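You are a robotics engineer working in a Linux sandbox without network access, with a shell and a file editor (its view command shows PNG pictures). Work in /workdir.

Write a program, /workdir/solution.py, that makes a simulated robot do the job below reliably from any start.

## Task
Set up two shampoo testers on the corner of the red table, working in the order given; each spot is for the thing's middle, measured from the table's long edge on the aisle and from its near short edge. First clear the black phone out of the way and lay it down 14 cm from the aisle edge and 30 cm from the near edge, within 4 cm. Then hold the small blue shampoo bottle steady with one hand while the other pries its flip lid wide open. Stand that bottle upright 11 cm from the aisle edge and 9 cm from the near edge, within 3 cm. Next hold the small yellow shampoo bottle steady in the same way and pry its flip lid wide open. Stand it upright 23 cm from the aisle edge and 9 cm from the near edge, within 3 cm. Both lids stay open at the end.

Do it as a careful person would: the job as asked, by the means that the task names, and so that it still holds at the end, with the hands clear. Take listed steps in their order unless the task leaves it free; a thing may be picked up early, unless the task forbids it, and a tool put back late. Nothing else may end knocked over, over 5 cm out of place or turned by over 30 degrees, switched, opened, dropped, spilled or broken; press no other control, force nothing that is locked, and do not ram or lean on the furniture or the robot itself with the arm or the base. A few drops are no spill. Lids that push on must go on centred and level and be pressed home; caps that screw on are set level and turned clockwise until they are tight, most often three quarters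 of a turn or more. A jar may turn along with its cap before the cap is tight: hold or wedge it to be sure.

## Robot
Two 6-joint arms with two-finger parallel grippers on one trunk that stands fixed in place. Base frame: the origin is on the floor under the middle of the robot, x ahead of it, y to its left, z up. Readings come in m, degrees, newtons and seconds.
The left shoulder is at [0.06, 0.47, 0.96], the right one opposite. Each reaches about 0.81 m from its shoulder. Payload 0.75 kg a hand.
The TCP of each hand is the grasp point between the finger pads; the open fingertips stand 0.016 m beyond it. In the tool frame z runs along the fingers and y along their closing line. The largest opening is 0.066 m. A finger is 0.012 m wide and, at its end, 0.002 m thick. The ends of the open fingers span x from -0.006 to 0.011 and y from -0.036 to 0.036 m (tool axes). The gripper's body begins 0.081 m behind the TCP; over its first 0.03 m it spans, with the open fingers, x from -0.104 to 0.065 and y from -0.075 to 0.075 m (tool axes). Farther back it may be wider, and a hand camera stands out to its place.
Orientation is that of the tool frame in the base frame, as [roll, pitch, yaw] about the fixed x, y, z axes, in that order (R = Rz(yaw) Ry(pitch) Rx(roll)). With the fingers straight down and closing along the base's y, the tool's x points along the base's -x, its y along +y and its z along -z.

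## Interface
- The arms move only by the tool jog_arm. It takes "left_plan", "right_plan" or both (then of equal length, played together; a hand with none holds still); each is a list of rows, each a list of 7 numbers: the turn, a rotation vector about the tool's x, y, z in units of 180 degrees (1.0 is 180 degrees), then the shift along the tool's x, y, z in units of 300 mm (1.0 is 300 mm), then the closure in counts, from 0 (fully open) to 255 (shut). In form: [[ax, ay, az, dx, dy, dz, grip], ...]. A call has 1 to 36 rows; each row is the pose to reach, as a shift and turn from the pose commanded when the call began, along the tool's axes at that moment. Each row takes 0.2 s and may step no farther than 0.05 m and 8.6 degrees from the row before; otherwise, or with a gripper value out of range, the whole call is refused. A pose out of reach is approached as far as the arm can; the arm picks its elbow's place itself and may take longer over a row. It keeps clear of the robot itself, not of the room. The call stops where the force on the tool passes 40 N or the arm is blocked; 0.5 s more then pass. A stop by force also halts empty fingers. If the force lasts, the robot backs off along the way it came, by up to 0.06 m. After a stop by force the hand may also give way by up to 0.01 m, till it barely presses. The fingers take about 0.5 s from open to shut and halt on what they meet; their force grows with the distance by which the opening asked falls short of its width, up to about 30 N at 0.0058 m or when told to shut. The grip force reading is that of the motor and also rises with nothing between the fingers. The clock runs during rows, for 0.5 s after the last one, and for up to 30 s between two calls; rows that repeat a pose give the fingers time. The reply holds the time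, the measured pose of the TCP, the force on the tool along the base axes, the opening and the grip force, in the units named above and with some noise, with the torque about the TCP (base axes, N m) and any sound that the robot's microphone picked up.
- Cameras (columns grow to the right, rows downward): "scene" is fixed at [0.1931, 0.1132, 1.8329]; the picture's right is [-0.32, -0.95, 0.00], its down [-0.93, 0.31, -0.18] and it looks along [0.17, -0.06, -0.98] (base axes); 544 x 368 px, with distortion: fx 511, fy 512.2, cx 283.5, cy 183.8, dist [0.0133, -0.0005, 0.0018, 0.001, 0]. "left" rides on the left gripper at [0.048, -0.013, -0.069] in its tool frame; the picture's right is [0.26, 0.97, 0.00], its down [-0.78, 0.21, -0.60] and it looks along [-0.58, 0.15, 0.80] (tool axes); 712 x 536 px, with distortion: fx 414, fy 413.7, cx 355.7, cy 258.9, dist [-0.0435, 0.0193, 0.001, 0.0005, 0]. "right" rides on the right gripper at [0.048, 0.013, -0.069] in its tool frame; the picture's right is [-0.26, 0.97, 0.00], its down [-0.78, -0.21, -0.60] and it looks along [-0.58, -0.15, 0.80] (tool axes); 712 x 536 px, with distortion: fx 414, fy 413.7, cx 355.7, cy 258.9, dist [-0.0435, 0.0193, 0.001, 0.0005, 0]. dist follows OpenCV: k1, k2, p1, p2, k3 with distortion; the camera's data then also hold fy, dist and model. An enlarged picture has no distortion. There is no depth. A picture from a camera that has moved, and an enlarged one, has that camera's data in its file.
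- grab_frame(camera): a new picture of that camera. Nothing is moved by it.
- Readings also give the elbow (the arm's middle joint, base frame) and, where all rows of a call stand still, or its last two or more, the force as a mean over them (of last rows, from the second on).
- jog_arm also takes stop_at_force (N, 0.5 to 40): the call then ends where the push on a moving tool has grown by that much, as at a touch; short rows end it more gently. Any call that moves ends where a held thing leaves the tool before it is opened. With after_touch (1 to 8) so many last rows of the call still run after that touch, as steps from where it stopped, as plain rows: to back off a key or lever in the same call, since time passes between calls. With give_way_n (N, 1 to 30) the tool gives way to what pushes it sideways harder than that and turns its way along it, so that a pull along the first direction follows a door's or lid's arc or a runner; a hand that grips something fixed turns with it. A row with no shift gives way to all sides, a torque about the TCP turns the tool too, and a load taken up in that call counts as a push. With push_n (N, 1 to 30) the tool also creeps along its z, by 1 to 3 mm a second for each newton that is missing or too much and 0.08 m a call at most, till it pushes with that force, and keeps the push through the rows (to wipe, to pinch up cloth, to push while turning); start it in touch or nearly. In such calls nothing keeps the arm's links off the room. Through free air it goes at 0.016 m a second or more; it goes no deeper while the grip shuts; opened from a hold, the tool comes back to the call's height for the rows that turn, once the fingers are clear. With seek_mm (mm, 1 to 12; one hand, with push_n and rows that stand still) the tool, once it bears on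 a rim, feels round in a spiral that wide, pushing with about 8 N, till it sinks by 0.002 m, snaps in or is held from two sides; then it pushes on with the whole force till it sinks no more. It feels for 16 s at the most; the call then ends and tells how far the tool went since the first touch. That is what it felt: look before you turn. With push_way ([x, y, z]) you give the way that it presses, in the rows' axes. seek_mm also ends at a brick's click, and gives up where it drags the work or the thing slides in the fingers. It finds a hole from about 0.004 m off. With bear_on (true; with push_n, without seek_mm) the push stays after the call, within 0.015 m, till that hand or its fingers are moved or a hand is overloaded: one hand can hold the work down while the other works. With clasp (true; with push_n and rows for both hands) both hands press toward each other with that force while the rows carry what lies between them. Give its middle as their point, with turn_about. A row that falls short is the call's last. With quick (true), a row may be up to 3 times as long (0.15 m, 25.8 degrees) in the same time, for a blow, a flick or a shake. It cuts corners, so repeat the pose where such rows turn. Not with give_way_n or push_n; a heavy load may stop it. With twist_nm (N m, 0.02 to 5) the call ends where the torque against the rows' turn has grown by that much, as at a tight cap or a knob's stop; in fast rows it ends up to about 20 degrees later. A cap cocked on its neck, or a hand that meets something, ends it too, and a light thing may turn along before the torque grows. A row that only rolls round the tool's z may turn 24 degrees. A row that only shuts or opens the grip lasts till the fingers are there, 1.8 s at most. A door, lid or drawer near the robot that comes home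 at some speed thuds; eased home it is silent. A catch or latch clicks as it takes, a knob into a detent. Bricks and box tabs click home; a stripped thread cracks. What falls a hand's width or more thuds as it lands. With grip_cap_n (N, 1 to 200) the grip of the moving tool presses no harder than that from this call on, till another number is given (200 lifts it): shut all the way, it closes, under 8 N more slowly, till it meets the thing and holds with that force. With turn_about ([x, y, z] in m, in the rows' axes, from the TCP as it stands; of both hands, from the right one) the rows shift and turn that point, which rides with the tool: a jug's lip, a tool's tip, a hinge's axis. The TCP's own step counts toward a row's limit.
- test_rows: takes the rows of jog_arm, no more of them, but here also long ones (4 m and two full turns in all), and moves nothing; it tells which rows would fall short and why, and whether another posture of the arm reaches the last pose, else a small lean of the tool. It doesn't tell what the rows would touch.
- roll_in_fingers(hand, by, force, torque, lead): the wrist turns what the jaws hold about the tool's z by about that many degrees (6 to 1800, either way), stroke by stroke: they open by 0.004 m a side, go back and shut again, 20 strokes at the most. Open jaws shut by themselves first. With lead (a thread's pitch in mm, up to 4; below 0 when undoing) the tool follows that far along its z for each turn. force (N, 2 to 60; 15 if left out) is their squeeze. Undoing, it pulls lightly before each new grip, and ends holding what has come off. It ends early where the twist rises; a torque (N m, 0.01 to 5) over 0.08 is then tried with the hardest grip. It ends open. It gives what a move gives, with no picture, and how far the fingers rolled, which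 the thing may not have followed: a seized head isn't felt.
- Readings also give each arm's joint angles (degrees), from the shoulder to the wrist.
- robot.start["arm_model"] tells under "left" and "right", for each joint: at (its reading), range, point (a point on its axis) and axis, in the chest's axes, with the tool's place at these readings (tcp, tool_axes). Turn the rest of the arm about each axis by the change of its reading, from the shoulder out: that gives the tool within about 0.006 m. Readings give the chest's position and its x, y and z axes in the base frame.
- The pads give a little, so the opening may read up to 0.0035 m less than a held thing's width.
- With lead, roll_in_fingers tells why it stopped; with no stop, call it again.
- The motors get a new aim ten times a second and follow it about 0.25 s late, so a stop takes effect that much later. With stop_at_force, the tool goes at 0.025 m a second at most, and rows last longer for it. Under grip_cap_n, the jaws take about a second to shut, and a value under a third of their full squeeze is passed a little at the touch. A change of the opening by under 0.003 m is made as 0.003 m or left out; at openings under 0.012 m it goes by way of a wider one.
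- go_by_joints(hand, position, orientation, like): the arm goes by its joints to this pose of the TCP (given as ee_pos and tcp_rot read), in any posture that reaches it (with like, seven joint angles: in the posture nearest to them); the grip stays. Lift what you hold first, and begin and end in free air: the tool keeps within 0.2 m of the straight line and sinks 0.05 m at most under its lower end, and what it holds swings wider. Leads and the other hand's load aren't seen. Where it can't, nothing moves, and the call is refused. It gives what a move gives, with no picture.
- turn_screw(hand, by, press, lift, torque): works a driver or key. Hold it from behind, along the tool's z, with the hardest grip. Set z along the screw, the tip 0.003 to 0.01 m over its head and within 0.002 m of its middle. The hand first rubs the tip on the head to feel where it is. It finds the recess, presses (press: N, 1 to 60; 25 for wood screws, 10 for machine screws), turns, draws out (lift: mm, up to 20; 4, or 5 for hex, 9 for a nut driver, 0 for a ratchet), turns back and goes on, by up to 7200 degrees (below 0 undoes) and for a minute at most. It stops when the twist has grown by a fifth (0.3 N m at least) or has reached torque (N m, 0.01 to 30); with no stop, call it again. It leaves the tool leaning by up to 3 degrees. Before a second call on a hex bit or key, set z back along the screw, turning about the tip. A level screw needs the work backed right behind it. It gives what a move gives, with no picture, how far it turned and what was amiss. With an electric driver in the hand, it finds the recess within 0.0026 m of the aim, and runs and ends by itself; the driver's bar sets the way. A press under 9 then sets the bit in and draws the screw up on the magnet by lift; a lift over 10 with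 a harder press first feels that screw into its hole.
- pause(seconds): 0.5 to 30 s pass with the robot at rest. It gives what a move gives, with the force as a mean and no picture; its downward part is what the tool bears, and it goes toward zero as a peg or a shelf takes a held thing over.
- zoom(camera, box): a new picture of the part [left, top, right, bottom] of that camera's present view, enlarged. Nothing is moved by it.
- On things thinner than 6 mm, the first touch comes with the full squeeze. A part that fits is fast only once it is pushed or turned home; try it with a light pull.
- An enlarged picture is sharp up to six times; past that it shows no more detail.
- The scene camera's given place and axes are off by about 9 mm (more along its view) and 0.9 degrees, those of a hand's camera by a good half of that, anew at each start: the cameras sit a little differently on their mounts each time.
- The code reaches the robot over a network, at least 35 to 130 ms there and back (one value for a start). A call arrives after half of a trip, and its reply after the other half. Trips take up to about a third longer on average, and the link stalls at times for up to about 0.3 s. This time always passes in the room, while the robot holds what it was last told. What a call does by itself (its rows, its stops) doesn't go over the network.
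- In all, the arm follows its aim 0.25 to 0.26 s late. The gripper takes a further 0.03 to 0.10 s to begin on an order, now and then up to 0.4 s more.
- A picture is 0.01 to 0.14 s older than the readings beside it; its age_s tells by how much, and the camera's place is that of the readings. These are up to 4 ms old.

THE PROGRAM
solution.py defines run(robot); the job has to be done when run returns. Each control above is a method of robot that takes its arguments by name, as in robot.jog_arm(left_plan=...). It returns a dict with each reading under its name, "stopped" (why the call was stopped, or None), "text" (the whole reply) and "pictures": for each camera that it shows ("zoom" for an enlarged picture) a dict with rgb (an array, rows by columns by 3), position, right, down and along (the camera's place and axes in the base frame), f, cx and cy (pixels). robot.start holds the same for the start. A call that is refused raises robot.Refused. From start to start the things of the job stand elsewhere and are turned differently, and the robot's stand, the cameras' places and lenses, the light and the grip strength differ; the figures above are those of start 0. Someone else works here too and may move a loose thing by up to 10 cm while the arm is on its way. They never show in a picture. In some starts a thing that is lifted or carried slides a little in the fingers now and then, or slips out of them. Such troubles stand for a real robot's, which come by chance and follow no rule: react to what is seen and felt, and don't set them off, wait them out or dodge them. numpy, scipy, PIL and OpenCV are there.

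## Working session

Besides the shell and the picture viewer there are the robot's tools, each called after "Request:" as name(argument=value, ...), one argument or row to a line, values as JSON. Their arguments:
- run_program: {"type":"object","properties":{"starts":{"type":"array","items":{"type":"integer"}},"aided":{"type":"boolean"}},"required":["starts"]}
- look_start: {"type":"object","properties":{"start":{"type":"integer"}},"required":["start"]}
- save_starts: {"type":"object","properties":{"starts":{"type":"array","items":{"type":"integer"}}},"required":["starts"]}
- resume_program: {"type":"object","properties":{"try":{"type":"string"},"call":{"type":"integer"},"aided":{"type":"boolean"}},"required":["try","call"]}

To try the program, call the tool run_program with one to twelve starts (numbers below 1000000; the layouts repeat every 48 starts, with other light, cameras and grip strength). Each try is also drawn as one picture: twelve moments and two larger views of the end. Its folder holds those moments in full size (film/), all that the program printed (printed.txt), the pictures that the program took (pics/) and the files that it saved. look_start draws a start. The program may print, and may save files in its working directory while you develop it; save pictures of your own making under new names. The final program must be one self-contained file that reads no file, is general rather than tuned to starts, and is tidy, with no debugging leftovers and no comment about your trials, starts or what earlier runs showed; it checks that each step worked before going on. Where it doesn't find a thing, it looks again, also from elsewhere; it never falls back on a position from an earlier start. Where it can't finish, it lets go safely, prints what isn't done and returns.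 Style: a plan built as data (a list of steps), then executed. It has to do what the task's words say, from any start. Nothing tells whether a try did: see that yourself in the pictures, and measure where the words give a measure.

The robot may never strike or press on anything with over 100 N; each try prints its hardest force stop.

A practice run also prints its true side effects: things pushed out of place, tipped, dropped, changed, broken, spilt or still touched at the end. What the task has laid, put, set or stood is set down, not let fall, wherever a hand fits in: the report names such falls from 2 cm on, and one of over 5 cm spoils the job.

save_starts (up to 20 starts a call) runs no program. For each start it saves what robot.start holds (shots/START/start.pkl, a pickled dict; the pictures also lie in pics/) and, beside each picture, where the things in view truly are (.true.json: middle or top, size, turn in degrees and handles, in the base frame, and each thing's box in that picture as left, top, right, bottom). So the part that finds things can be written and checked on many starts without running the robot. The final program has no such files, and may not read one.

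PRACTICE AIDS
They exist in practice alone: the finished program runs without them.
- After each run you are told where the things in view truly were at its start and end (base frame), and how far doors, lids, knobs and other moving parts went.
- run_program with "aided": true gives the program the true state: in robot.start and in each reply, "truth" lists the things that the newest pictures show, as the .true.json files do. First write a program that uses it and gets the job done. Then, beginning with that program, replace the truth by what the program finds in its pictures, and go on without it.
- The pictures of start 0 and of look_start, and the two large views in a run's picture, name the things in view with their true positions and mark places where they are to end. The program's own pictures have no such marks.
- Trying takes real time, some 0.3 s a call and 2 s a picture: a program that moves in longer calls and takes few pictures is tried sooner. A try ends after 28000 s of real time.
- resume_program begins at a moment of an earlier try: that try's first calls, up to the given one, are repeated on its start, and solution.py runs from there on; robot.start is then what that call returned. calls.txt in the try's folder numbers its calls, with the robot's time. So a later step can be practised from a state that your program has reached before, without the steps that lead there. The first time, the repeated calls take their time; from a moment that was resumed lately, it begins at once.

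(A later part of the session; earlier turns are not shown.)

Request:
run_program(
  starts=[45,44,47,8,21,20,48,49,50,51,57,66],
  aided=true,
)

```text
start 45: the program ran to its end; ended at 297 s after 180 calls; force stops 0; side effects: none; picture: runs/020_start45/film.png
truly, at the start (base frame, m): black phone middle [0.371, -0.029, 0.754], turned 110.0 degrees; red table front corner top [0.53, 0.01, 0.75], turned -90.0 degrees; shampoo bottle middle [0.407, 0.123, 0.84], turned -90.0 degrees; blue shampoo flip lid middle [0.407, 0.123, 0.935], turned to -0.0 degrees (shut 0.0, open 150.0); shampoo bottle middle [0.47, 0.158, 0.835], turned -90.0 degrees; yellow shampoo flip lid middle [0.47, 0.158, 0.925], turned to -0.0 degrees (shut 0.0, open 150.0); black phone side key middle [0.334, -0.002, 0.754], slid to -0.0 (shut 0.0, open 0.001); black phone volume key middle [0.354, -0.076, 0.754], slid to -0.0 (shut 0.0, open 0.001); snack pouch middle [0.42, 0.302, 0.783], turned -90.0 degrees; small snack pouch middle [0.471, 0.299, 0.76], turned -90.0 degrees; snack pouch middle [0.386, 0.472, 0.786], turned -89.0 degrees; small snack pouch middle [0.471, 0.469, 0.765], turned -90.0 degrees
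truly, at the end (base frame, m): black phone middle [0.537, -0.009, 0.754], turned 110.0 degrees; red table front corner top [0.53, 0.01, 0.75], turned -90.0 degrees; shampoo bottle middle [0.33, -0.051, 0.84], turned -80.0 degrees; blue shampoo flip lid middle [0.36, -0.046, 0.934], turned to 150.0 degrees (shut 0.0, open 150.0); shampoo bottle middle [0.331, 0.074, 0.835], turned -70.0 degrees; yellow shampoo flip lid middle [0.36, 0.085, 0.924], turned to 150.0 degrees (shut 0.0, open 150.0); snack pouch middle [0.386, 0.472, 0.786], turned -89.0 degrees; snack pouch middle [0.362, 0.65, 0.766], turned -88.0 degrees; snack pouch middle [0.505, 0.675, 0.827], turned -90.0 degrees; small snack pouch middle [0.471, 0.469, 0.765], turned -90.0 degrees; snack pouch middle [0.42, 0.302, 0.783], turned -90.0 degrees; small snack pouch middle [0.471, 0.299, 0.76], turned -90.0 degrees
truly, parts that move: blue shampoo flip lid turns from 0 (shut) to 150 (open) degrees: -0 at the start, -0 to 150 on the way, 150 at the end; yellow shampoo flip lid turns from 0 (shut) to 150 (open) degrees: -0 at the start, -0 to 150 on the way, 150 at the end; black phone side key slides from 0 (shut) to 1 (open) mm: -0 at the start, -0 to -0 on the way, -0 at the end; black phone volume key slides from 0 (shut) to 1 (open) mm: -0 at the start, -0 to -0 on the way, -0 at the end; controller small key slides from 0 (shut) to 2 (open) mm: -0 at the start, -0 to -0 on the way, -0 at the end; controller key slides from 0 (shut) to 2 (open) mm: -0 at the start, -0 to -0 on the way, -0 at the end; controller thumb stick turns from -20 (shut) to 20 (open) degrees: 0 at the start, 0 to 0 on the way, 0 at the end
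All steps are done.

start 44: the program ran to its end; ended at 267 s after 156 calls; force stops 0; side effects: none; picture: runs/020_start44/film.png
truly, at the start (base frame, m): black phone middle [0.401, -0.017, 0.754], turned -2.0 degrees; red table front corner top [0.53, -0.04, 0.75], turned -90.0 degrees; shampoo bottle middle [0.281, 0.015, 0.84], turned -90.0 degrees; blue shampoo flip lid middle [0.281, 0.015, 0.935], turned to -0.0 degrees (shut 0.0, open 150.0); shampoo bottle middle [0.47, 0.111, 0.835], turned -90.0 degrees; yellow shampoo flip lid middle [0.47, 0.111, 0.925], turned to -0.0 degrees (shut 0.0, open 150.0); snack pouch middle [0.42, 0.252, 0.783], turned -90.0 degrees; small snack pouch middle [0.471, 0.249, 0.76], turned -90.0 degrees; black phone volume key middle [0.364, 0.016, 0.754], slid to -0.0 (shut 0.0, open 0.001); snack pouch middle [0.386, 0.422, 0.786], turned -89.0 degrees; black phone side key middle [0.44, 0.007, 0.754], slid to -0.0 (shut 0.0, open 0.001); small snack pouch middle [0.471, 0.419, 0.765], turned -90.0 degrees
truly, at the end (base frame, m): black phone middle [0.533, -0.062, 0.754], turned -2.0 degrees; red table front corner top [0.53, -0.04, 0.75], turned -90.0 degrees; shampoo bottle middle [0.326, -0.097, 0.84], turned -79.0 degrees; blue shampoo flip lid middle [0.356, -0.092, 0.934], turned to 150.0 degrees (shut 0.0, open 150.0); shampoo bottle middle [0.33, 0.018, 0.835], turned -80.0 degrees; yellow shampoo flip lid middle [0.361, 0.023, 0.924], turned to 150.0 degrees (shut 0.0, open 150.0); snack pouch middle [0.386, 0.422, 0.786], turned -89.0 degrees; small snack pouch middle [0.471, 0.419, 0.765], turned -90.0 degrees; snack pouch middle [0.42, 0.252, 0.783], turned -90.0 degrees
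truly, parts that move: blue shampoo flip lid turns from 0 (shut) to 150 (open) degrees: -0 at the start, -0 to 150 on the way, 150 at the end; yellow shampoo flip lid turns from 0 (shut) to 150 (open) degrees: -0 at the start, -0 to 150 on the way, 150 at the end; black phone volume key slides from 0 (shut) to 1 (open) mm: -0 at the start, -0 to -0 on the way, -0 at the end; black phone side key slides from 0 (shut) to 1 (open) mm: -0 at the start, -0 to -0 on the way, -0 at the end; controller small key slides from 0 (shut) to 2 (open) mm: -0 at the start, -0 to -0 on the way, -0 at the end; controller key slides from 0 (shut) to 2 (open) mm: -0 at the start, -0 to -0 on the way, -0 at the end; controller thumb stick turns from -20 (shut) to 20 (open) degrees: 0 at the start, 0 to 0 on the way, 0 at the end
All steps are done.

start 47: the program ran to its end; ended at 259 s after 154 calls; force stops 0; side effects: none; picture: runs/020_start47/film.png
truly, at the start (base frame, m): black phone middle [0.369, -0.014, 0.754], turned 87.0 degrees; red table front corner top [0.53, 0.01, 0.75], turned -90.0 degrees; shampoo bottle middle [0.326, 0.098, 0.84], turned -90.0 degrees; blue shampoo flip lid middle [0.326, 0.098, 0.935], turned to -0.0 degrees (shut 0.0, open 150.0); shampoo bottle middle [0.442, 0.114, 0.835], turned 147.0 degrees; yellow shampoo flip lid middle [0.442, 0.114, 0.925], turned to -0.0 degrees (shut 0.0, open 150.0); black phone volume key middle [0.335, -0.05, 0.754], slid to -0.0 (shut 0.0, open 0.001); black phone side key middle [0.345, 0.026, 0.754], slid to -0.0 (shut 0.0, open 0.001); snack pouch middle [0.42, 0.302, 0.783], turned -90.0 degrees; small snack pouch middle [0.471, 0.299, 0.76], turned -90.0 degrees
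truly, at the end (base frame, m): black phone middle [0.536, -0.012, 0.754], turned 87.0 degrees; red table front corner top [0.53, 0.01, 0.75], turned -90.0 degrees; shampoo bottle middle [0.331, -0.051, 0.84], turned -80.0 degrees; blue shampoo flip lid middle [0.361, -0.046, 0.934], turned to 150.0 degrees (shut 0.0, open 150.0); shampoo bottle middle [0.331, 0.071, 0.835], turned -81.0 degrees; yellow shampoo flip lid middle [0.362, 0.076, 0.924], turned to 150.0 degrees (shut 0.0, open 150.0); snack pouch middle [0.386, 0.472, 0.786], turned -89.0 degrees; snack pouch middle [0.362, 0.65, 0.766], turned -88.0 degrees; snack pouch middle [0.505, 0.675, 0.827], turned -90.0 degrees; small snack pouch middle [0.471, 0.469, 0.765], turned -90.0 degrees; snack pouch middle [0.42, 0.302, 0.783], turned -90.0 degrees; small snack pouch middle [0.471, 0.299, 0.76], turned -90.0 degrees
truly, parts that move: blue shampoo flip lid turns from 0 (shut) to 150 (open) degrees: -0 at the start, -0 to 150 on the way, 150 at the end; yellow shampoo flip lid turns from 0 (shut) to 150 (open) degrees: -0 at the start, -0 to 150 on the way, 150 at the end; black phone volume key slides from 0 (shut) to 1 (open) mm: -0 at the start, -0 to -0 on the way, -0 at the end; black phone side key slides from 0 (shut) to 1 (open) mm: -0 at the start, -0 to -0 on the way, -0 at the end; controller small key slides from 0 (shut) to 2 (open) mm: -0 at the start, -0 to -0 on the way, -0 at the end; controller key slides from 0 (shut) to 2 (open) mm: -0 at the start, -0 to -0 on the way, -0 at the end; controller thumb stick turns from -20 (shut) to 20 (open) degrees: 0 at the start, 0 to 0 on the way, 0 at the end
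All steps are done.

start 8: the program ran to its end; ended at 262 s after 160 calls; force stops 0; side effects: none; picture: runs/020_start8/film.png
truly, at the start (base frame, m): black phone middle [0.372, -0.015, 0.754], turned 153.0 degrees; red table front corner top [0.53, 0.01, 0.75], turned -90.0 degrees; shampoo bottle middle [0.379, 0.123, 0.84], turned -90.0 degrees; blue shampoo flip lid middle [0.379, 0.123, 0.935], turned to -0.0 degrees (shut 0.0, open 150.0); shampoo bottle middle [0.489, 0.12, 0.835], turned -43.0 degrees; yellow shampoo flip lid middle [0.489, 0.12, 0.925], turned to -0.0 degrees (shut 0.0, open 150.0); black phone side key middle [0.326, -0.021, 0.754], slid to -0.0 (shut 0.0, open 0.001); black phone volume key middle [0.392, -0.061, 0.754], slid to -0.0 (shut 0.0, open 0.001); snack pouch middle [0.42, 0.302, 0.783], turned -90.0 degrees; small snack pouch middle [0.471, 0.299, 0.76], turned -90.0 degrees; snack pouch middle [0.386, 0.472, 0.786], turned -89.0 degrees
truly, at the end (base frame, m): black phone middle [0.535, -0.014, 0.754], turned 154.0 degrees; red table front corner top [0.53, 0.01, 0.75], turned -90.0 degrees; shampoo bottle middle [0.329, -0.053, 0.84], turned -69.0 degrees; blue shampoo flip lid middle [0.358, -0.042, 0.934], turned to 150.0 degrees (shut 0.0, open 150.0); shampoo bottle middle [0.33, 0.069, 0.835], turned -79.0 degrees; yellow shampoo flip lid middle [0.361, 0.074, 0.924], turned to 150.0 degrees (shut 0.0, open 150.0); snack pouch middle [0.386, 0.472, 0.786], turned -89.0 degrees; snack pouch middle [0.362, 0.65, 0.766], turned -88.0 degrees; small snack pouch middle [0.471, 0.469, 0.765], turned -90.0 degrees; snack pouch middle [0.42, 0.302, 0.783], turned -90.0 degrees;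 small snack pouch middle [0.471, 0.299, 0.76], turned -90.0 degrees
truly, parts that move: blue shampoo flip lid turns from 0 (shut) to 150 (open) degrees: -0 at the start, -0 to 150 on the way, 150 at the end; yellow shampoo flip lid turns from 0 (shut) to 150 (open) degrees: -0 at the start, -0 to 150 on the way, 150 at the end; black phone side key slides from 0 (shut) to 1 (open) mm: -0 at the start, -0 to -0 on the way, -0 at the end; black phone volume key slides from 0 (shut) to 1 (open) mm: -0 at the start, -0 to -0 on the way, -0 at the end; controller small key slides from 0 (shut) to 2 (open) mm: -0 at the start, -0 to -0 on the way, -0 at the end; controller key slides from 0 (shut) to 2 (open) mm: -0 at the start, -0 to -0 on the way, -0 at the end; controller thumb stick turns from -20 (shut) to 20 (open) degrees: 0 at the start, 0 to 0 on the way, 0 at the end
All steps are done.

start 21: the program ran to its end; ended at 225 s after 132 calls; force stops 0; side effects: none; picture: runs/020_start21/film.png
truly, at the start (base frame, m): black phone middle [0.393, 0.026, 0.754], turned 133.0 degrees; red table front corner top [0.58, 0.06, 0.75], turned -90.0 degrees; shampoo bottle middle [0.413, 0.155, 0.84], turned -90.0 degrees; blue shampoo flip lid middle [0.413, 0.155, 0.935], turned to -0.0 degrees (shut 0.0, open 150.0); shampoo bottle middle [0.55, 0.171, 0.835], turned 6.0 degrees; yellow shampoo flip lid middle [0.55, 0.171, 0.925], turned to -0.0 degrees (shut 0.0, open 150.0); black phone side key middle [0.348, 0.036, 0.754], slid to -0.0 (shut 0.0, open 0.001); black phone volume key middle [0.395, -0.024, 0.754], slid to -0.0 (shut 0.0, open 0.001); snack pouch middle [0.47, 0.352, 0.783], turned -90.0 degrees; small snack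 pouch middle [0.521, 0.349, 0.76], turned -90.0 degrees; snack pouch middle [0.436, 0.522, 0.786], turned -89.0 degrees
truly, at the end (base frame, m): black phone middle [0.584, 0.037, 0.754], turned 136.0 degrees; red table front corner top [0.58, 0.06, 0.75], turned -90.0 degrees; shampoo bottle middle [0.381, -0.001, 0.84], turned -80.0 degrees; blue shampoo flip lid middle [0.412, 0.004, 0.934], turned to 150.0 degrees (shut 0.0, open 150.0); shampoo bottle middle [0.378, 0.12, 0.835], turned -62.0 degrees; yellow shampoo flip lid middle [0.405, 0.134, 0.924], turned to 150.0 degrees (shut 0.0, open 150.0); snack pouch middle [0.436, 0.522, 0.786], turned -89.0 degrees; snack pouch middle [0.412, 0.7, 0.766], turned -88.0 degrees; small snack pouch middle [0.521, 0.519, 0.765], turned -90.0 degrees; snack pouch middle [0.47, 0.352, 0.783], turned -90.0 degrees; snack pouch middle [0.555, 0.725, 0.827], turned -90.0 degrees; small snack pouch middle [0.521, 0.349, 0.76], turned -90.0 degrees
truly, parts that move: blue shampoo flip lid turns from 0 (shut) to 150 (open) degrees: -0 at the start, -0 to 150 on the way, 150 at the end; yellow shampoo flip lid turns from 0 (shut) to 150 (open) degrees: -0 at the start, -0 to 150 on the way, 150 at the end; black phone side key slides from 0 (shut) to 1 (open) mm: -0 at the start, -0 to -0 on the way, -0 at the end; black phone volume key slides from 0 (shut) to 1 (open) mm: -0 at the start, -0 to -0 on the way, -0 at the end; controller small key slides from 0 (shut) to 2 (open) mm: -0 at the start, -0 to -0 on the way, -0 at the end; controller key slides from 0 (shut) to 2 (open) mm: -0 at the start, -0 to -0 on the way, -0 at the end; controller thumb stick turns from -20 (shut) to 20 (open) degrees: 0 at the start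, 0 to 0 on the way, 0 at the end
All steps are done.

start 20: the program ran to its end; ended at 266 s after 159 calls; force stops 0; side effects: none; picture: runs/020_start20/film.png
truly, at the start (base frame, m): black phone middle [0.335, 0.017, 0.754], turned -37.0 degrees; red table front corner top [0.53, 0.06, 0.75], turned -90.0 degrees; shampoo bottle middle [0.41, 0.177, 0.84], turned -90.0 degrees; blue shampoo flip lid middle [0.41, 0.177, 0.935], turned to -0.0 degrees (shut 0.0, open 150.0); shampoo bottle middle [0.5, 0.175, 0.835], turned 120.0 degrees; yellow shampoo flip lid middle [0.5, 0.175, 0.925], turned to -0.0 degrees (shut 0.0, open 150.0); black phone side key middle [0.381, 0.015, 0.754], slid to -0.0 (shut 0.0, open 0.001); snack pouch middle [0.42, 0.352, 0.783], turned -90.0 degrees; black phone volume key middle [0.324, 0.066, 0.754], slid to -0.0 (shut 0.0, open 0.001); small snack pouch middle [0.471, 0.349, 0.76], turned -90.0 degrees; snack pouch middle [0.386, 0.522, 0.786], turned -89.0 degrees; small snack pouch middle [0.471, 0.519, 0.765], turned -90.0 degrees
truly, at the end (base frame, m): black phone middle [0.535, 0.038, 0.754], turned -36.0 degrees; red table front corner top [0.53, 0.06, 0.75], turned -90.0 degrees; shampoo bottle middle [0.328, 0.003, 0.84], turned -68.0 degrees; blue shampoo flip lid middle [0.356, 0.014, 0.934], turned to 150.0 degrees (shut 0.0, open 150.0); shampoo bottle middle [0.328, 0.12, 0.835], turned -60.0 degrees; yellow shampoo flip lid middle [0.355, 0.135, 0.924], turned to 150.0 degrees (shut 0.0, open 150.0); snack pouch middle [0.386, 0.522, 0.786], turned -89.0 degrees; snack pouch middle [0.362, 0.7, 0.766], turned -88.0 degrees; small snack pouch middle [0.471, 0.519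, 0.765], turned -90.0 degrees; snack pouch middle [0.42, 0.352, 0.783], turned -90.0 degrees; small snack pouch middle [0.471, 0.349, 0.76], turned -90.0 degrees
truly, parts that move: blue shampoo flip lid turns from 0 (shut) to 150 (open) degrees: -0 at the start, -0 to 150 on the way, 150 at the end; yellow shampoo flip lid turns from 0 (shut) to 150 (open) degrees: -0 at the start, -0 to 150 on the way, 150 at the end; black phone side key slides from 0 (shut) to 1 (open) mm: -0 at the start, -0 to -0 on the way, -0 at the end; black phone volume key slides from 0 (shut) to 1 (open) mm: -0 at the start, -0 to -0 on the way, -0 at the end; controller small key slides from 0 (shut) to 2 (open) mm: -0 at the start, -0 to -0 on the way, -0 at the end; controller key slides from 0 (shut) to 2 (open) mm: -0 at the start, -0 to -0 on the way, -0 at the end; controller thumb stick turns from -20 (shut) to 20 (open) degrees: 0 at the start, 0 to 0 on the way, 0 at the end
All steps are done.

start 48: the program ran to its end; ended at 251 s after 158 calls; force stops 0; side effects: none; picture: runs/020_start48/film.png
truly, at the start (base frame, m): black phone middle [0.429, -0.018, 0.754], turned -129.0 degrees; red table front corner top [0.58, 0.01, 0.75], turned -90.0 degrees; shampoo bottle middle [0.38, 0.165, 0.84], turned -90.0 degrees; blue shampoo flip lid middle [0.38, 0.165, 0.935], turned to -0.0 degrees (shut 0.0, open 150.0); shampoo bottle middle [0.52, 0.165, 0.835], turned -90.0 degrees; yellow shampoo flip lid middle [0.52, 0.165, 0.925], turned to -0.0 degrees (shut 0.0, open 150.0); black phone side key middle [0.425, -0.064, 0.754], slid to -0.0 (shut 0.0, open 0.001); black phone volume key middle [0.478, -0.009, 0.754], slid to -0.0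 (shut 0.0, open 0.001); snack pouch middle [0.47, 0.302, 0.783], turned -90.0 degrees; snack pouch middle [0.436, 0.472, 0.786], turned -89.0 degrees; small snack pouch middle [0.521, 0.299, 0.76], turned -90.0 degrees
truly, at the end (base frame, m): black phone middle [0.589, -0.013, 0.754], turned -128.0 degrees; red table front corner top [0.58, 0.01, 0.75], turned -90.0 degrees; shampoo bottle middle [0.383, -0.05, 0.84], turned -69.0 degrees; blue shampoo flip lid middle [0.412, -0.039, 0.934], turned to 150.0 degrees (shut 0.0, open 150.0); shampoo bottle middle [0.382, 0.07, 0.835], turned -81.0 degrees; yellow shampoo flip lid middle [0.412, 0.075, 0.924], turned to 150.0 degrees (shut 0.0, open 150.0); snack pouch middle [0.436, 0.472, 0.786], turned -89.0 degrees; snack pouch middle [0.412, 0.65, 0.766], turned -88.0 degrees; snack pouch middle [0.555, 0.675, 0.827], turned -90.0 degrees; small snack pouch middle [0.521, 0.469, 0.765], turned -90.0 degrees; snack pouch middle [0.47, 0.302, 0.783], turned -90.0 degrees
truly, parts that move: blue shampoo flip lid turns from 0 (shut) to 150 (open) degrees: -0 at the start, -0 to 150 on the way, 150 at the end; yellow shampoo flip lid turns from 0 (shut) to 150 (open) degrees: -0 at the start, -0 to 150 on the way, 150 at the end; black phone side key slides from 0 (shut) to 1 (open) mm: -0 at the start, -0 to -0 on the way, -0 at the end; black phone volume key slides from 0 (shut) to 1 (open) mm: -0 at the start, -0 to -0 on the way, -0 at the end; controller small key slides from 0 (shut) to 2 (open) mm: -0 at the start, -0 to -0 on the way, -0 at the end; controller key slides from 0 (shut) to 2 (open) mm: -0 at the start, -0 to -0 on the way, -0 at the end; controller thumb stick turns from -20 (shut) to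 20 (open) degrees: 0 at the start, 0 to 0 on the way, 0 at the end
All steps are done.

start 49: the program ran to its end; ended at 248 s after 156 calls; force stops 0; side effects: none; picture: runs/020_start49/film.png
truly, at the start (base frame, m): black phone middle [0.366, 0.017, 0.754], turned -29.0 degrees; red table front corner top [0.53, 0.06, 0.75], turned -90.0 degrees; shampoo bottle middle [0.35, 0.179, 0.84], turned -90.0 degrees; blue shampoo flip lid middle [0.35, 0.179, 0.935], turned to -0.0 degrees (shut 0.0, open 150.0); shampoo bottle middle [0.501, 0.174, 0.835], turned 31.0 degrees; yellow shampoo flip lid middle [0.502, 0.173, 0.925], turned to -0.0 degrees (shut 0.0, open 150.0); snack pouch middle [0.42, 0.352, 0.783], turned -90.0 degrees; black phone volume key middle [0.349, 0.064, 0.754], slid to -0.0 (shut 0.0, open 0.001); black phone side key middle [0.412, 0.021, 0.754], slid to -0.0 (shut 0.0, open 0.001); small snack pouch middle [0.471, 0.349, 0.76], turned -90.0 degrees; snack pouch middle [0.386, 0.522, 0.786], turned -89.0 degrees; small snack pouch middle [0.471, 0.519, 0.765], turned -90.0 degrees
truly, at the end (base frame, m): black phone middle [0.538, 0.037, 0.754], turned -28.0 degrees; red table front corner top [0.53, 0.06, 0.75], turned -90.0 degrees; shampoo bottle middle [0.334, 0.0, 0.84], turned -69.0 degrees; blue shampoo flip lid middle [0.363, 0.012, 0.934], turned to 150.0 degrees (shut 0.0, open 150.0); shampoo bottle middle [0.332, 0.121, 0.835], turned -59.0 degrees; yellow shampoo flip lid middle [0.359, 0.137, 0.924], turned to 150.0 degrees (shut 0.0, open 150.0); snack pouch middle [0.386, 0.522, 0.786], turned -89.0 degrees; snack pouch middle [0.42, 0.352, 0.783], turned -90.0 degrees; small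 snack pouch middle [0.471, 0.349, 0.76], turned -90.0 degrees
truly, parts that move: blue shampoo flip lid turns from 0 (shut) to 150 (open) degrees: -0 at the start, -0 to 150 on the way, 150 at the end; yellow shampoo flip lid turns from 0 (shut) to 150 (open) degrees: -0 at the start, -0 to 150 on the way, 150 at the end; black phone volume key slides from 0 (shut) to 1 (open) mm: -0 at the start, -0 to -0 on the way, -0 at the end; black phone side key slides from 0 (shut) to 1 (open) mm: -0 at the start, -0 to -0 on the way, -0 at the end; controller small key slides from 0 (shut) to 2 (open) mm: -0 at the start, -0 to -0 on the way, -0 at the end; controller key slides from 0 (shut) to 2 (open) mm: -0 at the start, -0 to -0 on the way, -0 at the end; controller thumb stick turns from -20 (shut) to 20 (open) degrees: 0 at the start, 0 to 0 on the way, 0 at the end
All steps are done.

start 50: the program ran to its end; ended at 311 s after 194 calls; force stops 0; side effects: none; picture: runs/020_start50/film.png
truly, at the start (base frame, m): black phone middle [0.491, -0.146, 0.754], turned -86.0 degrees; red table front corner top [0.58, -0.04, 0.75], turned -90.0 degrees; shampoo bottle middle [0.466, 0.044, 0.84], turned -90.0 degrees; blue shampoo flip lid middle [0.466, 0.044, 0.935], turned to -0.0 degrees (shut 0.0, open 150.0); shampoo bottle middle [0.547, 0.062, 0.835], turned 44.0 degrees; yellow shampoo flip lid middle [0.547, 0.062, 0.925], turned to -0.0 degrees (shut 0.0, open 150.0); snack pouch middle [0.47, 0.252, 0.783], turned -90.0 degrees; black phone volume key middle [0.52, -0.106, 0.754], slid to -0.0 (shut 0.0, open 0.001); small snack pouch middle [0.521, 0.249, 0.76], turned -90.0 degrees
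truly, at the end (base frame, m): black phone middle [0.595, -0.07, 0.754], turned -86.0 degrees; red table front corner top [0.58, -0.04, 0.75], turned -90.0 degrees; shampoo bottle middle [0.382, -0.101, 0.84], turned -69.0 degrees; blue shampoo flip lid middle [0.411, -0.09, 0.934], turned to 150.0 degrees (shut 0.0, open 150.0); shampoo bottle middle [0.378, 0.02, 0.835], turned -60.0 degrees; yellow shampoo flip lid middle [0.405, 0.036, 0.924], turned to 150.0 degrees (shut 0.0, open 150.0); snack pouch middle [0.412, 0.6, 0.766], turned -88.0 degrees; snack pouch middle [0.436, 0.422, 0.786], turned -89.0 degrees; snack pouch middle [0.555, 0.625, 0.827], turned -90.0 degrees; small snack pouch middle [0.521, 0.419, 0.765], turned -90.0 degrees
truly, parts that move: blue shampoo flip lid turns from 0 (shut) to 150 (open) degrees: -0 at the start, -0 to 150 on the way, 150 at the end; yellow shampoo flip lid turns from 0 (shut) to 150 (open) degrees: -0 at the start, -0 to 150 on the way, 150 at the end; black phone volume key slides from 0 (shut) to 1 (open) mm: -0 at the start, -0 to -0 on the way, -0 at the end; black phone side key slides from 0 (shut) to 1 (open) mm: -0 at the start, -0 to -0 on the way, -0 at the end; controller small key slides from 0 (shut) to 2 (open) mm: -0 at the start, -0 to -0 on the way, -0 at the end; controller key slides from 0 (shut) to 2 (open) mm: -0 at the start, -0 to -0 on the way, -0 at the end; controller thumb stick turns from -20 (shut) to 20 (open) degrees: 0 at the start, 0 to 0 on the way, 0 at the end
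While trying to lay the phone at its spot: the phone has been moved.
All steps are done.

start 51: the program ran to its end; ended at 301 s after 184 calls; force stops 0; side effects: none; picture: runs/020_start51/film.png
truly, at the start (base frame, m): black phone middle [0.452, -0.013, 0.754], turned -104.0 degrees; red table front corner top [0.53, 0.06, 0.75], turned -90.0 degrees; shampoo bottle middle [0.291, 0.075, 0.84], turned -90.0 degrees; blue shampoo flip lid middle [0.291, 0.075, 0.935], turned to -0.0 degrees (shut 0.0, open 150.0); shampoo bottle middle [0.406, 0.171, 0.835], turned 17.0 degrees; yellow shampoo flip lid middle [0.406, 0.171, 0.925], turned to -0.0 degrees (shut 0.0, open 150.0); black phone side key middle [0.468, -0.056, 0.754], slid to -0.0 (shut 0.0, open 0.001); black phone volume key middle [0.492, 0.016, 0.754], slid to -0.0 (shut 0.0, open 0.001); snack pouch middle [0.42, 0.352, 0.783], turned -90.0 degrees; small snack pouch middle [0.471, 0.349, 0.76], turned -90.0 degrees; snack pouch middle [0.386, 0.522, 0.786], turned -89.0 degrees
truly, at the end (base frame, m): black phone middle [0.538, 0.035, 0.754], turned -102.0 degrees; red table front corner top [0.53, 0.06, 0.75], turned -90.0 degrees; shampoo bottle middle [0.331, -0.005, 0.84], turned -39.0 degrees; blue shampoo flip lid middle [0.351, 0.019, 0.934], turned to 150.0 degrees (shut 0.0, open 150.0); shampoo bottle middle [0.327, 0.117, 0.835], turned -60.0 degrees; yellow shampoo flip lid middle [0.354, 0.133, 0.924], turned to 150.0 degrees (shut 0.0, open 150.0); snack pouch middle [0.386, 0.522, 0.786], turned -89.0 degrees; snack pouch middle [0.362, 0.7, 0.766], turned -88.0 degrees; small snack pouch middle [0.471, 0.519, 0.765], turned -90.0 degrees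; snack pouch middle [0.505, 0.725, 0.827], turned -90.0 degrees; snack pouch middle [0.42, 0.352, 0.783], turned -90.0 degrees; small snack pouch middle [0.471, 0.349, 0.76], turned -90.0 degrees
truly, parts that move: blue shampoo flip lid turns from 0 (shut) to 150 (open) degrees: -0 at the start, -0 to 150 on the way, 150 at the end; yellow shampoo flip lid turns from 0 (shut) to 150 (open) degrees: -0 at the start, -0 to 150 on the way, 150 at the end; black phone side key slides from 0 (shut) to 1 (open) mm: -0 at the start, -0 to -0 on the way, -0 at the end; black phone volume key slides from 0 (shut) to 1 (open) mm: -0 at the start, -0 to -0 on the way, -0 at the end; controller small key slides from 0 (shut) to 2 (open) mm: -0 at the start, -0 to -0 on the way, -0 at the end; controller key slides from 0 (shut) to 2 (open) mm: -0 at the start, -0 to -0 on the way, -0 at the end; controller thumb stick turns from -20 (shut) to 20 (open) degrees: 0 at the start, 0 to 0 on the way, 0 at the end
While trying to hold the blue bottle and pry its lid open: go_by_joints was refused: it found no way there; nothing moved.
All steps are done.

start 57: the program ran to its end; ended at 313 s after 185 calls; force stops 1, the hardest at 40 N; side effects: none; picture: runs/020_start57/film.png
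truly, at the start (base frame, m): black phone middle [0.456, -0.006, 0.754], turned 81.0 degrees; red table front corner top [0.53, 0.01, 0.75], turned -90.0 degrees; shampoo bottle middle [0.415, 0.089, 0.84], turned -90.0 degrees; blue shampoo flip lid middle [0.415, 0.089, 0.935], turned to -0.0 degrees (shut 0.0, open 150.0); shampoo bottle middle [0.588, 0.098, 0.835], turned 178.0 degrees; yellow shampoo flip lid middle [0.588, 0.098, 0.925], turned to -0.0 degrees (shut 0.0, open 150.0); black phone volume key middle [0.419, -0.039, 0.754], slid to -0.0 (shut 0.0, open 0.001); snack pouch middle [0.42, 0.302, 0.783], turned -90.0 degrees; black phone side key middle [0.436, 0.036, 0.754], slid to -0.0 (shut 0.0, open 0.001); small snack pouch middle [0.471, 0.299, 0.76], turned -90.0 degrees; snack pouch middle [0.386, 0.472, 0.786], turned -89.0 degrees
truly, at the end (base frame, m): black phone middle [0.536, -0.013, 0.754], turned 81.0 degrees; red table front corner top [0.53, 0.01, 0.75], turned -90.0 degrees; shampoo bottle middle [0.328, -0.051, 0.84], turned -69.0 degrees; blue shampoo flip lid middle [0.357, -0.04, 0.934], turned to 150.0 degrees (shut 0.0, open 150.0); shampoo bottle middle [0.331, 0.069, 0.835], turned -80.0 degrees; yellow shampoo flip lid middle [0.362, 0.075, 0.924], turned to 150.0 degrees (shut 0.0, open 150.0); snack pouch middle [0.386, 0.472, 0.786], turned -89.0 degrees; snack pouch middle [0.362, 0.65, 0.766], turned -88.0 degrees; small snack pouch middle [0.471, 0.469, 0.765], turned -90.0 degrees; snack pouch middle [0.42, 0.302, 0.783], turned -90.0 degrees; small snack pouch middle [0.471, 0.299, 0.76], turned -90.0 degrees
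truly, parts that move: blue shampoo flip lid turns from 0 (shut) to 150 (open) degrees: -0 at the start, -0 to 150 on the way, 150 at the end; yellow shampoo flip lid turns from 0 (shut) to 150 (open) degrees: -0 at the start, -0 to 150 on the way, 150 at the end; black phone volume key slides from 0 (shut) to 1 (open) mm: -0 at the start, -0 to -0 on the way, -0 at the end; black phone side key slides from 0 (shut) to 1 (open) mm: -0 at the start, -0 to -0 on the way, -0 at the end; controller small key slides from 0 (shut) to 2 (open) mm: -0 at the start, -0 to -0 on the way, -0 at the end; controller key slides from 0 (shut) to 2 (open) mm: -0 at the start, -0 to -0 on the way, -0 at the end; controller thumb stick turns from -20 (shut) to 20 (open) degrees: 0 at the start, 0 to 0 on the way, 0 at the end
While trying to hold the yellow bottle and pry its lid open: the left arm stopped: stopped in row 4 (left hand): the force on the tool passed its limit at 40 N (the readings are from after the stop); the commanded pose is now the measured one.
All steps are done.

start 66: the program ran to its end; ended at 252 s after 160 calls; force stops 0; side effects: none; picture: runs/020_start66/film.png
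truly, at the start (base frame, m): black phone middle [0.455, 0.062, 0.754], turned -115.0 degrees; red table front corner top [0.53, 0.06, 0.75], turned -90.0 degrees; shampoo bottle middle [0.302, 0.126, 0.84], turned -90.0 degrees; blue shampoo flip lid middle [0.302, 0.126, 0.935], turned to -0.0 degrees (shut 0.0, open 150.0); shampoo bottle middle [0.47, 0.199, 0.835], turned -90.0 degrees; yellow shampoo flip lid middle [0.47, 0.199, 0.925], turned to -0.0 degrees (shut 0.0, open 150.0); snack pouch middle [0.42, 0.352, 0.783], turned -90.0 degrees; small snack pouch middle [0.471, 0.349, 0.76], turned -90.0 degrees; black phone side key middle [0.462, 0.016, 0.754], slid to -0.0 (shut 0.0, open 0.001); snack pouch middle [0.386, 0.522, 0.786], turned -89.0 degrees; black phone volume key middle [0.5, 0.083, 0.754], slid to -0.0 (shut 0.0, open 0.001); small snack pouch middle [0.471, 0.519, 0.765], turned -90.0 degrees
truly, at the end (base frame, m): black phone middle [0.538, 0.039, 0.754], turned -115.0 degrees; red table front corner top [0.53, 0.06, 0.75], turned -90.0 degrees; shampoo bottle middle [0.332, -0.001, 0.84], turned -78.0 degrees; blue shampoo flip lid middle [0.363, 0.005, 0.934], turned to 150.0 degrees (shut 0.0, open 150.0); shampoo bottle middle [0.33, 0.12, 0.835], turned -61.0 degrees; yellow shampoo flip lid middle [0.357, 0.135, 0.924], turned to 150.0 degrees (shut 0.0, open 150.0); snack pouch middle [0.386, 0.522, 0.786], turned -89.0 degrees; snack pouch middle [0.362, 0.7, 0.766], turned -88.0 degrees; small snack pouch middle [0.471, 0.519, 0.765], turned -90.0 degrees; snack pouch middle [0.505, 0.725, 0.827], turned -90.0 degrees; snack pouch middle [0.42, 0.352, 0.783], turned -90.0 degrees; small snack pouch middle [0.471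, 0.349, 0.76], turned -90.0 degrees
truly, parts that move: blue shampoo flip lid turns from 0 (shut) to 150 (open) degrees: -0 at the start, -0 to 150 on the way, 150 at the end; yellow shampoo flip lid turns from 0 (shut) to 150 (open) degrees: -0 at the start, -0 to 150 on the way, 150 at the end; black phone side key slides from 0 (shut) to 1 (open) mm: -0 at the start, -0 to -0 on the way, -0 at the end; black phone volume key slides from 0 (shut) to 1 (open) mm: -0 at the start, -0 to -0 on the way, -0 at the end; controller small key slides from 0 (shut) to 2 (open) mm: -0 at the start, -0 to -0 on the way, -0 at the end; controller key slides from 0 (shut) to 2 (open) mm: -0 at the start, -0 to -0 on the way, -0 at the end; controller thumb stick turns from -20 (shut) to 20 (open) degrees: 0 at the start, 0 to 0 on the way, 0 at the end
All steps are done.
```

```bash
cd /workdir; python3 dev/scan.py 020 | cut -c1-420; echo; cut -c1-230 runs/020_start57/log.txt | sed -n '/open yellow/,/pry yellow/p' | head -60
```

```text
8 
20 
21 
44 
45 59:w0.0475 | 61:w0.0471
47 11:y[0,0,-179]
48 11:y[-1,3,7]
49 9:b[1,0,179]
50 31:p[-55,-8,1] | 31:!slide the phone has been moved | 71:w0.0467 | 73:w0.0467 | 138:w0.0474 | 140:w0.0474
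51 86:!open go_by_joints was refused: it found no way t
57 11:y[1,0,179] | 107: jog_arm ['stops so far: 1, the hardest at 40 N', 'stopped in row 4 (left hand): the force on the tool passed its limit at 40 N (the readings are from | 107:!open the left arm stopped: stopped in row 4 (lef
66 

[93] open yellow t 150.5
[93] carry yellow left az-2 p70 o66 (35,26,178)>(14,29,285) c1.4 t 150.5
[93] reach_for yellow left az-2 p70 o66 (35,26,178)>(14,29,285) c1.4 t 150.5
[95]   look scene t0.82 p0.83 b0.78 y-  p(295,147,81)e[-1,-0,-0] b(89,109,-69,L150)e[1,0,0,l150] y(349,258,178)e[1,0,-1] tab 0.50 0.50 
[96]     jog left 6 [0.5585, 0.0973, 0.9567] [19.3, -15.5, 5.2] 0.0659
[97]   look scene t0.82 p0.84 b0.79 y-  p(295,147,81)e[-1,0,-0] b(89,109,-69,L150)e[1,0,0,l150] y(349,258,178)e[1,0,-1] tab 0.50 0.50 
[98]   look scene t- p0.85 b- y0.27  p(296,147,81)e[-0,0,-0] b(89,109,-69,L150)e[1,0,0,l150] y(349,258,178)e[1,0,-1] tab 0.50 0.50 
[99]   look left t- p- b- y0.72  p(296,147,81)e[-0,0,-0] b(89,109,-69,L150)e[1,0,0,l150] y(348,260,177)e[-0,2,-1] tab 0.50 0.50 corr [ 0.2 -0.9  0.4]
[100]     jog left 9 [0.5827, 0.0989, 0.883] [21.6, -16.4, 2.5] 0.0659
[101]     jog left 5 [0.5867, 0.0973, 0.8754] [8.6, -6.8, 1.2] 0.0659
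[102]     jog left 4 [0.5855, 0.0989, 0.8688] [-14.8, 12.3, -4.3] 0.0659
[103]     jog left 4 [0.5858, 0.0983, 0.8677] [-4.7, 4.1, -4.2] 0.0659
[104]   look scene t0.83 p0.85 b0.77 y-  p(296,147,81)e[-0,0,-0] b(89,109,-68,L150)e[1,0,0,l150] y(348,260,177)e[-0,2,-1] tab 0.50 0.50 
[105]     jog left 4 [0.5852, 0.0981, 0.8684] [-15.3, 11.4, -1.1] 0.0359
[105] check_hold (0.0359, 32.9) t 173.5
[106]     jog left 7 [0.5856, 0.0972, 0.8828] [17.6, -13.7, 2.1] 0.0359
[107]   REPLY jog_arm ['stops so far: 1, the hardest at 40 N', 'stopped in row 4 (left hand): the force on the tool passed its limit at 40 N (the readings are from after the stop); the commanded pose is now the measured one']
[107]     jog left 26 [0.5755, 0.1015, 0.8747] [-7.1, 5.1, 0.8] 0.0359
[107] TROUBLE in carry the left arm stopped: stopped in row 4 (left hand): the force on the tool passed its limit at 40 N (the readings are from after the stop); the commanded pose is now the measured one
[107] TROUBLE in open the left arm stopped: stopped in row 4 (left hand): the force on the tool passed its limit at 40 N (the readings are from after the stop); the commanded pose is now the measured one
[107] survey  t 176.9
[108]     jog left 5 [0.5762, 0.1015, 0.8683] [-27.6, 21.7, -4.4] 0.0359
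[109]     jog left 4 [0.5779, 0.1009, 0.8722] [-27.0, 20.1, -1.4] 0.0456
[110]     jog left 4 [0.578, 0.101, 0.8719] [4.3, -3.4, 2.8] 0.0655
[111]     jog left 9 [0.5504, 0.0982, 0.9517] [15.8, -13.2, 5.4] 0.0655
[112]     jog left 6 [0.5109, 0.1287, 0.9994] [8.4, -7.8, 4.5] 0.0655
[114]   look scene t0.83 p0.83 b0.78 y0.60  p(296,147,81)e[-0,0,0] b(89,109,-68,L150)e[1,-0,0,l150] y(337,263,-176)e[0,-0,0] tab 0.50 0.50 
[115]   look scene t0.78 p0.83 b- y0.76  p(296,147,81)e[-0,0,-0] b(89,109,-68,L150)e[1,-0,0,l150] y(337,263,-177)e[0,0,-0] tab 0.50 0.50 
[116]   lid blue 150.0 150.0
[116]   look scene t0.54 p- b0.70 y-  p(296,147,81)e[-0,0,-0] b(89,110,-68,L150)e[1,1,0,l150] y(337,263,-177)e[0,0,-0] tab 0.50 0.50 
[117]   look scene t- p0.87 b- y0.68  p(296,147,81)e[-0,0,-0] b(88,110,-68,L150)e[0,1,0,l150] y(337,263,-177)e[0,0,-0] tab 0.50 0.50 
[117] open yellow t 188.0
[117] carry yellow left az3 p70 o66 (34,26,-177)>(14,29,-75) c1.3 t 188.0
[117] reach_for yellow left az3 p70 o66 (34,26,-177)>(14,29,-75) c1.3 t 188.0
[119]   look scene t0.82 p0.83 b0.78 y-  p(295,147,81)e[-1,-0,0] b(88,109,-68,L150)e[0,0,0,l150] y(337,263,-177)e[0,0,-0] tab 0.50 0.50 
[120]     jog left 6 [0.5452, 0.0987, 0.9469] [18.5, -16.3, 2.9] 0.0655
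[121]     jog left 4 [0.5444, 0.099, 0.9552] [-11.3, 11.8, -7.4] 0.0655
[122]   look scene t0.82 p0.84 b0.79 y-  p(295,147,81)e[-1,0,0] b(88,109,-68,L150)e[0,0,0,l150] y(337,263,-177)e[0,0,-0] tab 0.50 0.50 
[123]   look scene t- p0.86 b- y0.35  p(296,147,81)e[-0,0,-0] b(88,109,-68,L150)e[0,0,0,l150] y(337,263,-177)e[0,0,-0] tab 0.50 0.50 
[124]   look left t- p- b- y0.73  p(295,147,81)e[-1,0,-0] b(88,109,-68,L150)e[0,-0,0,l150] y(337,265,-177)e[-0,2,-0] tab 0.50 0.50 corr [ 0.1 -0.4 -0.1]
[125]     jog left 9 [0.5718, 0.1025, 0.8836] [6.8, -4.6, -0.7] 0.0655
[126]     jog left 5 [0.5757, 0.105, 0.8732] [-16.8, 15.1, -4.5] 0.0655
[127]     jog left 4 [0.5762, 0.1033, 0.8761] [-20.4, 14.8, -4.2] 0.0655
[128]     jog left 4 [0.578, 0.1026, 0.877] [-20.8, 17.1, -3.9] 0.0655
[129]   look scene t0.83 p0.85 b0.78 y-  p(295,147,81)e[-1,0,-0] b(88,109,-68,L150)e[0,-0,0,l150] y(337,265,-177)e[-0,2,-0] tab 0.50 0.50 
[130]     jog left 4 [0.5789, 0.1024, 0.8789] [8.4, -6.0, 4.4] 0.0351
[130] check_hold (0.0351, 32.6) t 212.7
[131]     jog left 5 [0.576, 0.1037, 0.8794] [-6.7, 6.4, -7.3] 0.0351
[132]     jog left 25 [0.3762, 0.1261, 0.8811] [-1.7, 3.2, -3.8] 0.0355
[132] check_hold (0.0355, 32.9) t 220.2
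[133]     jog left 7 [0.3774, 0.1246, 0.8777] [0.2, -1.8, 9.5] 0.0355
[133] survey  t 222.2
[134]     jog left 6 [0.378, 0.124, 0.8776] [2.8, -4.3, 10.5] 0.0351
[135]     jog left 4 [0.3799, 0.122, 0.8766] [-0.8, 0.3, 3.0] 0.0452
[136]     jog left 4 [0.3798, 0.1222, 0.8763] [-1.5, 2.5, 1.5] 0.0659
[137]     jog left 8 [0.3856, 0.0957, 0.9597] [-9.9, 12.6, -7.6] 0.0659
[138]     jog left 5 [0.3869, 0.0968, 1.0048] [15.4, -18.7, 7.6] 0.0659
[140]   look scene t0.83 p0.82 b0.79 y0.78  p(295,147,81)e[-1,0,0] b(88,109,-68,L150)e[0,-0,0,l150] y(143,284,-75)e[0,1,1] tab 0.50 0.50 
[141]   look scene t0.78 p0.84 b- y-  p(296,147,81)e[-0,0,-0] b(88,109,-68,L150)e[0,-0,0,l150] y(143,284,-75)e[0,1,1] tab 0.50 0.50 
[142]   lid blue 150.0 150.0
```

```bash
cd /workdir; grep -B14 -A4 -m1 TROUBLE runs/020_start51/log.txt | cut -c1-200; echo; for f in runs/020_start*/log.txt; do echo -n "$(basename $(dirname $f)): "; grep "corr" $f | awk -F'[][]' '$2>26' | sed -E 's/.*look (l|r)[a-z]* (t[^ ]*) .*corr (.*)/\1\3/' | tr -s ' ' | tr '\n' ' '; echo; done
```

```text
[75]   look scene t0.85 p0.86 b0.70 y0.74  p(298,145,78)e[0,-0,-0] b(58,186,-59)e[-0,1,-1] y(166,283,17)e[0,2,-0] tab 0.50 0.50 
[76]   look scene t0.70 p- b0.63 y0.74  p(298,145,78)e[0,-0,-0] b(58,186,-59)e[0,1,-1] y(167,283,17)e[1,2,-0] tab 0.50 0.50 
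[77]   look left t- p0.86 b0.54 y0.69  p(298,145,78)e[0,-0,-0] b(58,186,-59)e[0,1,-1] y(167,283,17)e[1,2,-1] tab 0.50 0.50 corr [-1.3 -2.3 -0.5]
[78]     jog left 9 [0.2992, 0.0893, 0.8878] [-0.3, -1.5, 1.0] 0.066
[79]     jog left 5 [0.3046, 0.0794, 0.8807] [-2.2, 4.1, -1.5] 0.066
[80]     jog left 4 [0.3048, 0.0783, 0.8853] [-0.6, 1.2, 2.9] 0.066
[81]   look scene t0.85 p0.86 b0.71 y0.75  p(298,145,78)e[0,-0,-0] b(58,186,-59)e[0,1,-1] y(167,283,17)e[1,2,-1] tab 0.50 0.50 
[82]     jog left 4 [0.3051, 0.0781, 0.8855] [-2.2, 5.6, 0.5] 0.036
[82] check_hold (0.036, 32.6) t 115.5
[83]     jog left 5 [0.3042, 0.0784, 0.8956] [0.8, -3.4, -4.4] 0.036
[84]     jog left 8 [0.3461, 0.077, 0.8964] [0.3, -2.9, -7.5] 0.035
[84] check_hold (0.035, 33.0) t 119.3
[85]     jog left 8 [0.3475, 0.0743, 0.8959] [-0.1, 1.5, 7.0] 0.035
[85] pry blue t 121.7
[86] TROUBLE in pry go_by_joints was refused: it found no way there; nothing moved
[86] TROUBLE in open go_by_joints was refused: it found no way there; nothing moved
[86] survey  t 121.7
[87]     jog left 7 [0.3498, 0.0692, 0.8955] [0.8, -0.2, 6.0] 0.0347
[88]     jog left 4 [0.3499, 0.0692, 0.8956] [-1.4, 0.2, 0.0] 0.0445

020_start20: r[ 0.2 -0.7 -1.5] l[-0.8 -0.8 -2.2] r[ 0.1 -0.3 -0.2] l[ 0.1 -0.4 0.2] l[ 0.2 -0.5 -0.6] r[ 0.1 -0.1 -0.2] 
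020_start21: r[ 1.3 -1.4 -1.1] l[ 0.1 -0.2 -0.4] r[ 0.2 -0.4 -0.8] l[-0.2 0.7 -0.2] r[-0.1 -0. -0.2] 
020_start44: r[-0.1 -0.8 -0.8] l[-1.5 0.7 -1.6] r[-0.2 0.3 -0.2] l[ 0.9 1.2 -1.2] l[ 0.1 -0.2 -0. ] r[ 0.1 -0. 0.1] 
020_start45: r[-0.5 0.4 0.8] l[-0.5 -2.3 -0. ] l[ 0.6 -0.7 0.2] r[-0.5 0.4 0. ] l[ 0.6 -0.4 -0.2] l[-0.1 -0.3 -0. ] r[-0.1 -0. -0.2] 
020_start47: r[-1. -0.5 -1.4] l[-2.2 0.6 -1.9] r[-0.3 -0.5 -1.3] l[ 0. 0.4 -0.4] l[ 0.3 -0.4 -0.1] r[ 0.1 -0.2 -0.1] 
020_start48: r[-1. 0.5 -1.3] l[-1.7 -2. -0.1] r[-0.5 0.4 0. ] l[ 0.2 -0.2 -0.1] l[-0.1 -0.1 -0.1] r[ 0.1 -0.1 -0.1] 
020_start49: r[-0.6 -0.2 -0.8] l[ 1.7 -0.5 1.3] r[-0. -0. 0.1] l[-0.2 -0. -0. ] l[ 0. 0.2 -0.1] r[-0.2 0.1 0.1] 
020_start50: r[ 0.2 -0.4 0.6] l[-0.8 -1.7 -1.2] l[ 0.4 -0.9 0.5] r[ 0.9 -1.1 -0.2] l[-0.5 -0. -0.1] l[ 0.4 0.4 -0.2] r[ 0.5 -0.1 -0.4] 
020_start51: r[ 0.1 -0.9 0.8] l[ 1.3 -0. -1.5] l[-1.3 -2.3 -0.5] l[-0.7 0.4 -1.8] r[ 1.4 -2.4 -3.2] l[ 0.2 -0.2 0.3] r[ 0.2 -0.2 -0.5] 
020_start57: r[ 0.9 -2.4 -1.1] l[-1. -1.4 -2. ] r[ 0. -0. 0.1] l[ 0.2 -0.9 0.4] l[ 0.1 -0.4 -0.1] l[ 0.3 -0.1 -0. ] r[-0.1 -0. -0. ] 
020_start66: r[ 1. -1.8 -0.6] l[-5.2 -0.7 -2.7] r[ 0.1 -0.2 -0.2] l[ 0.1 0.1 -0.5] l[ 0.2 -0.3 -0.5] r[ 0.2 -0.1 -0.5] 
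020_start8: r[-0.7 0.2 -0.4] l[-2.4 -0.8 -1.7] r[ 0.4 -0.7 0.4] l[-0.1 -0.1 -0.3] l[ 0.2 -0. 0.1] r[ 0.3 -0.3 0. ] 
```

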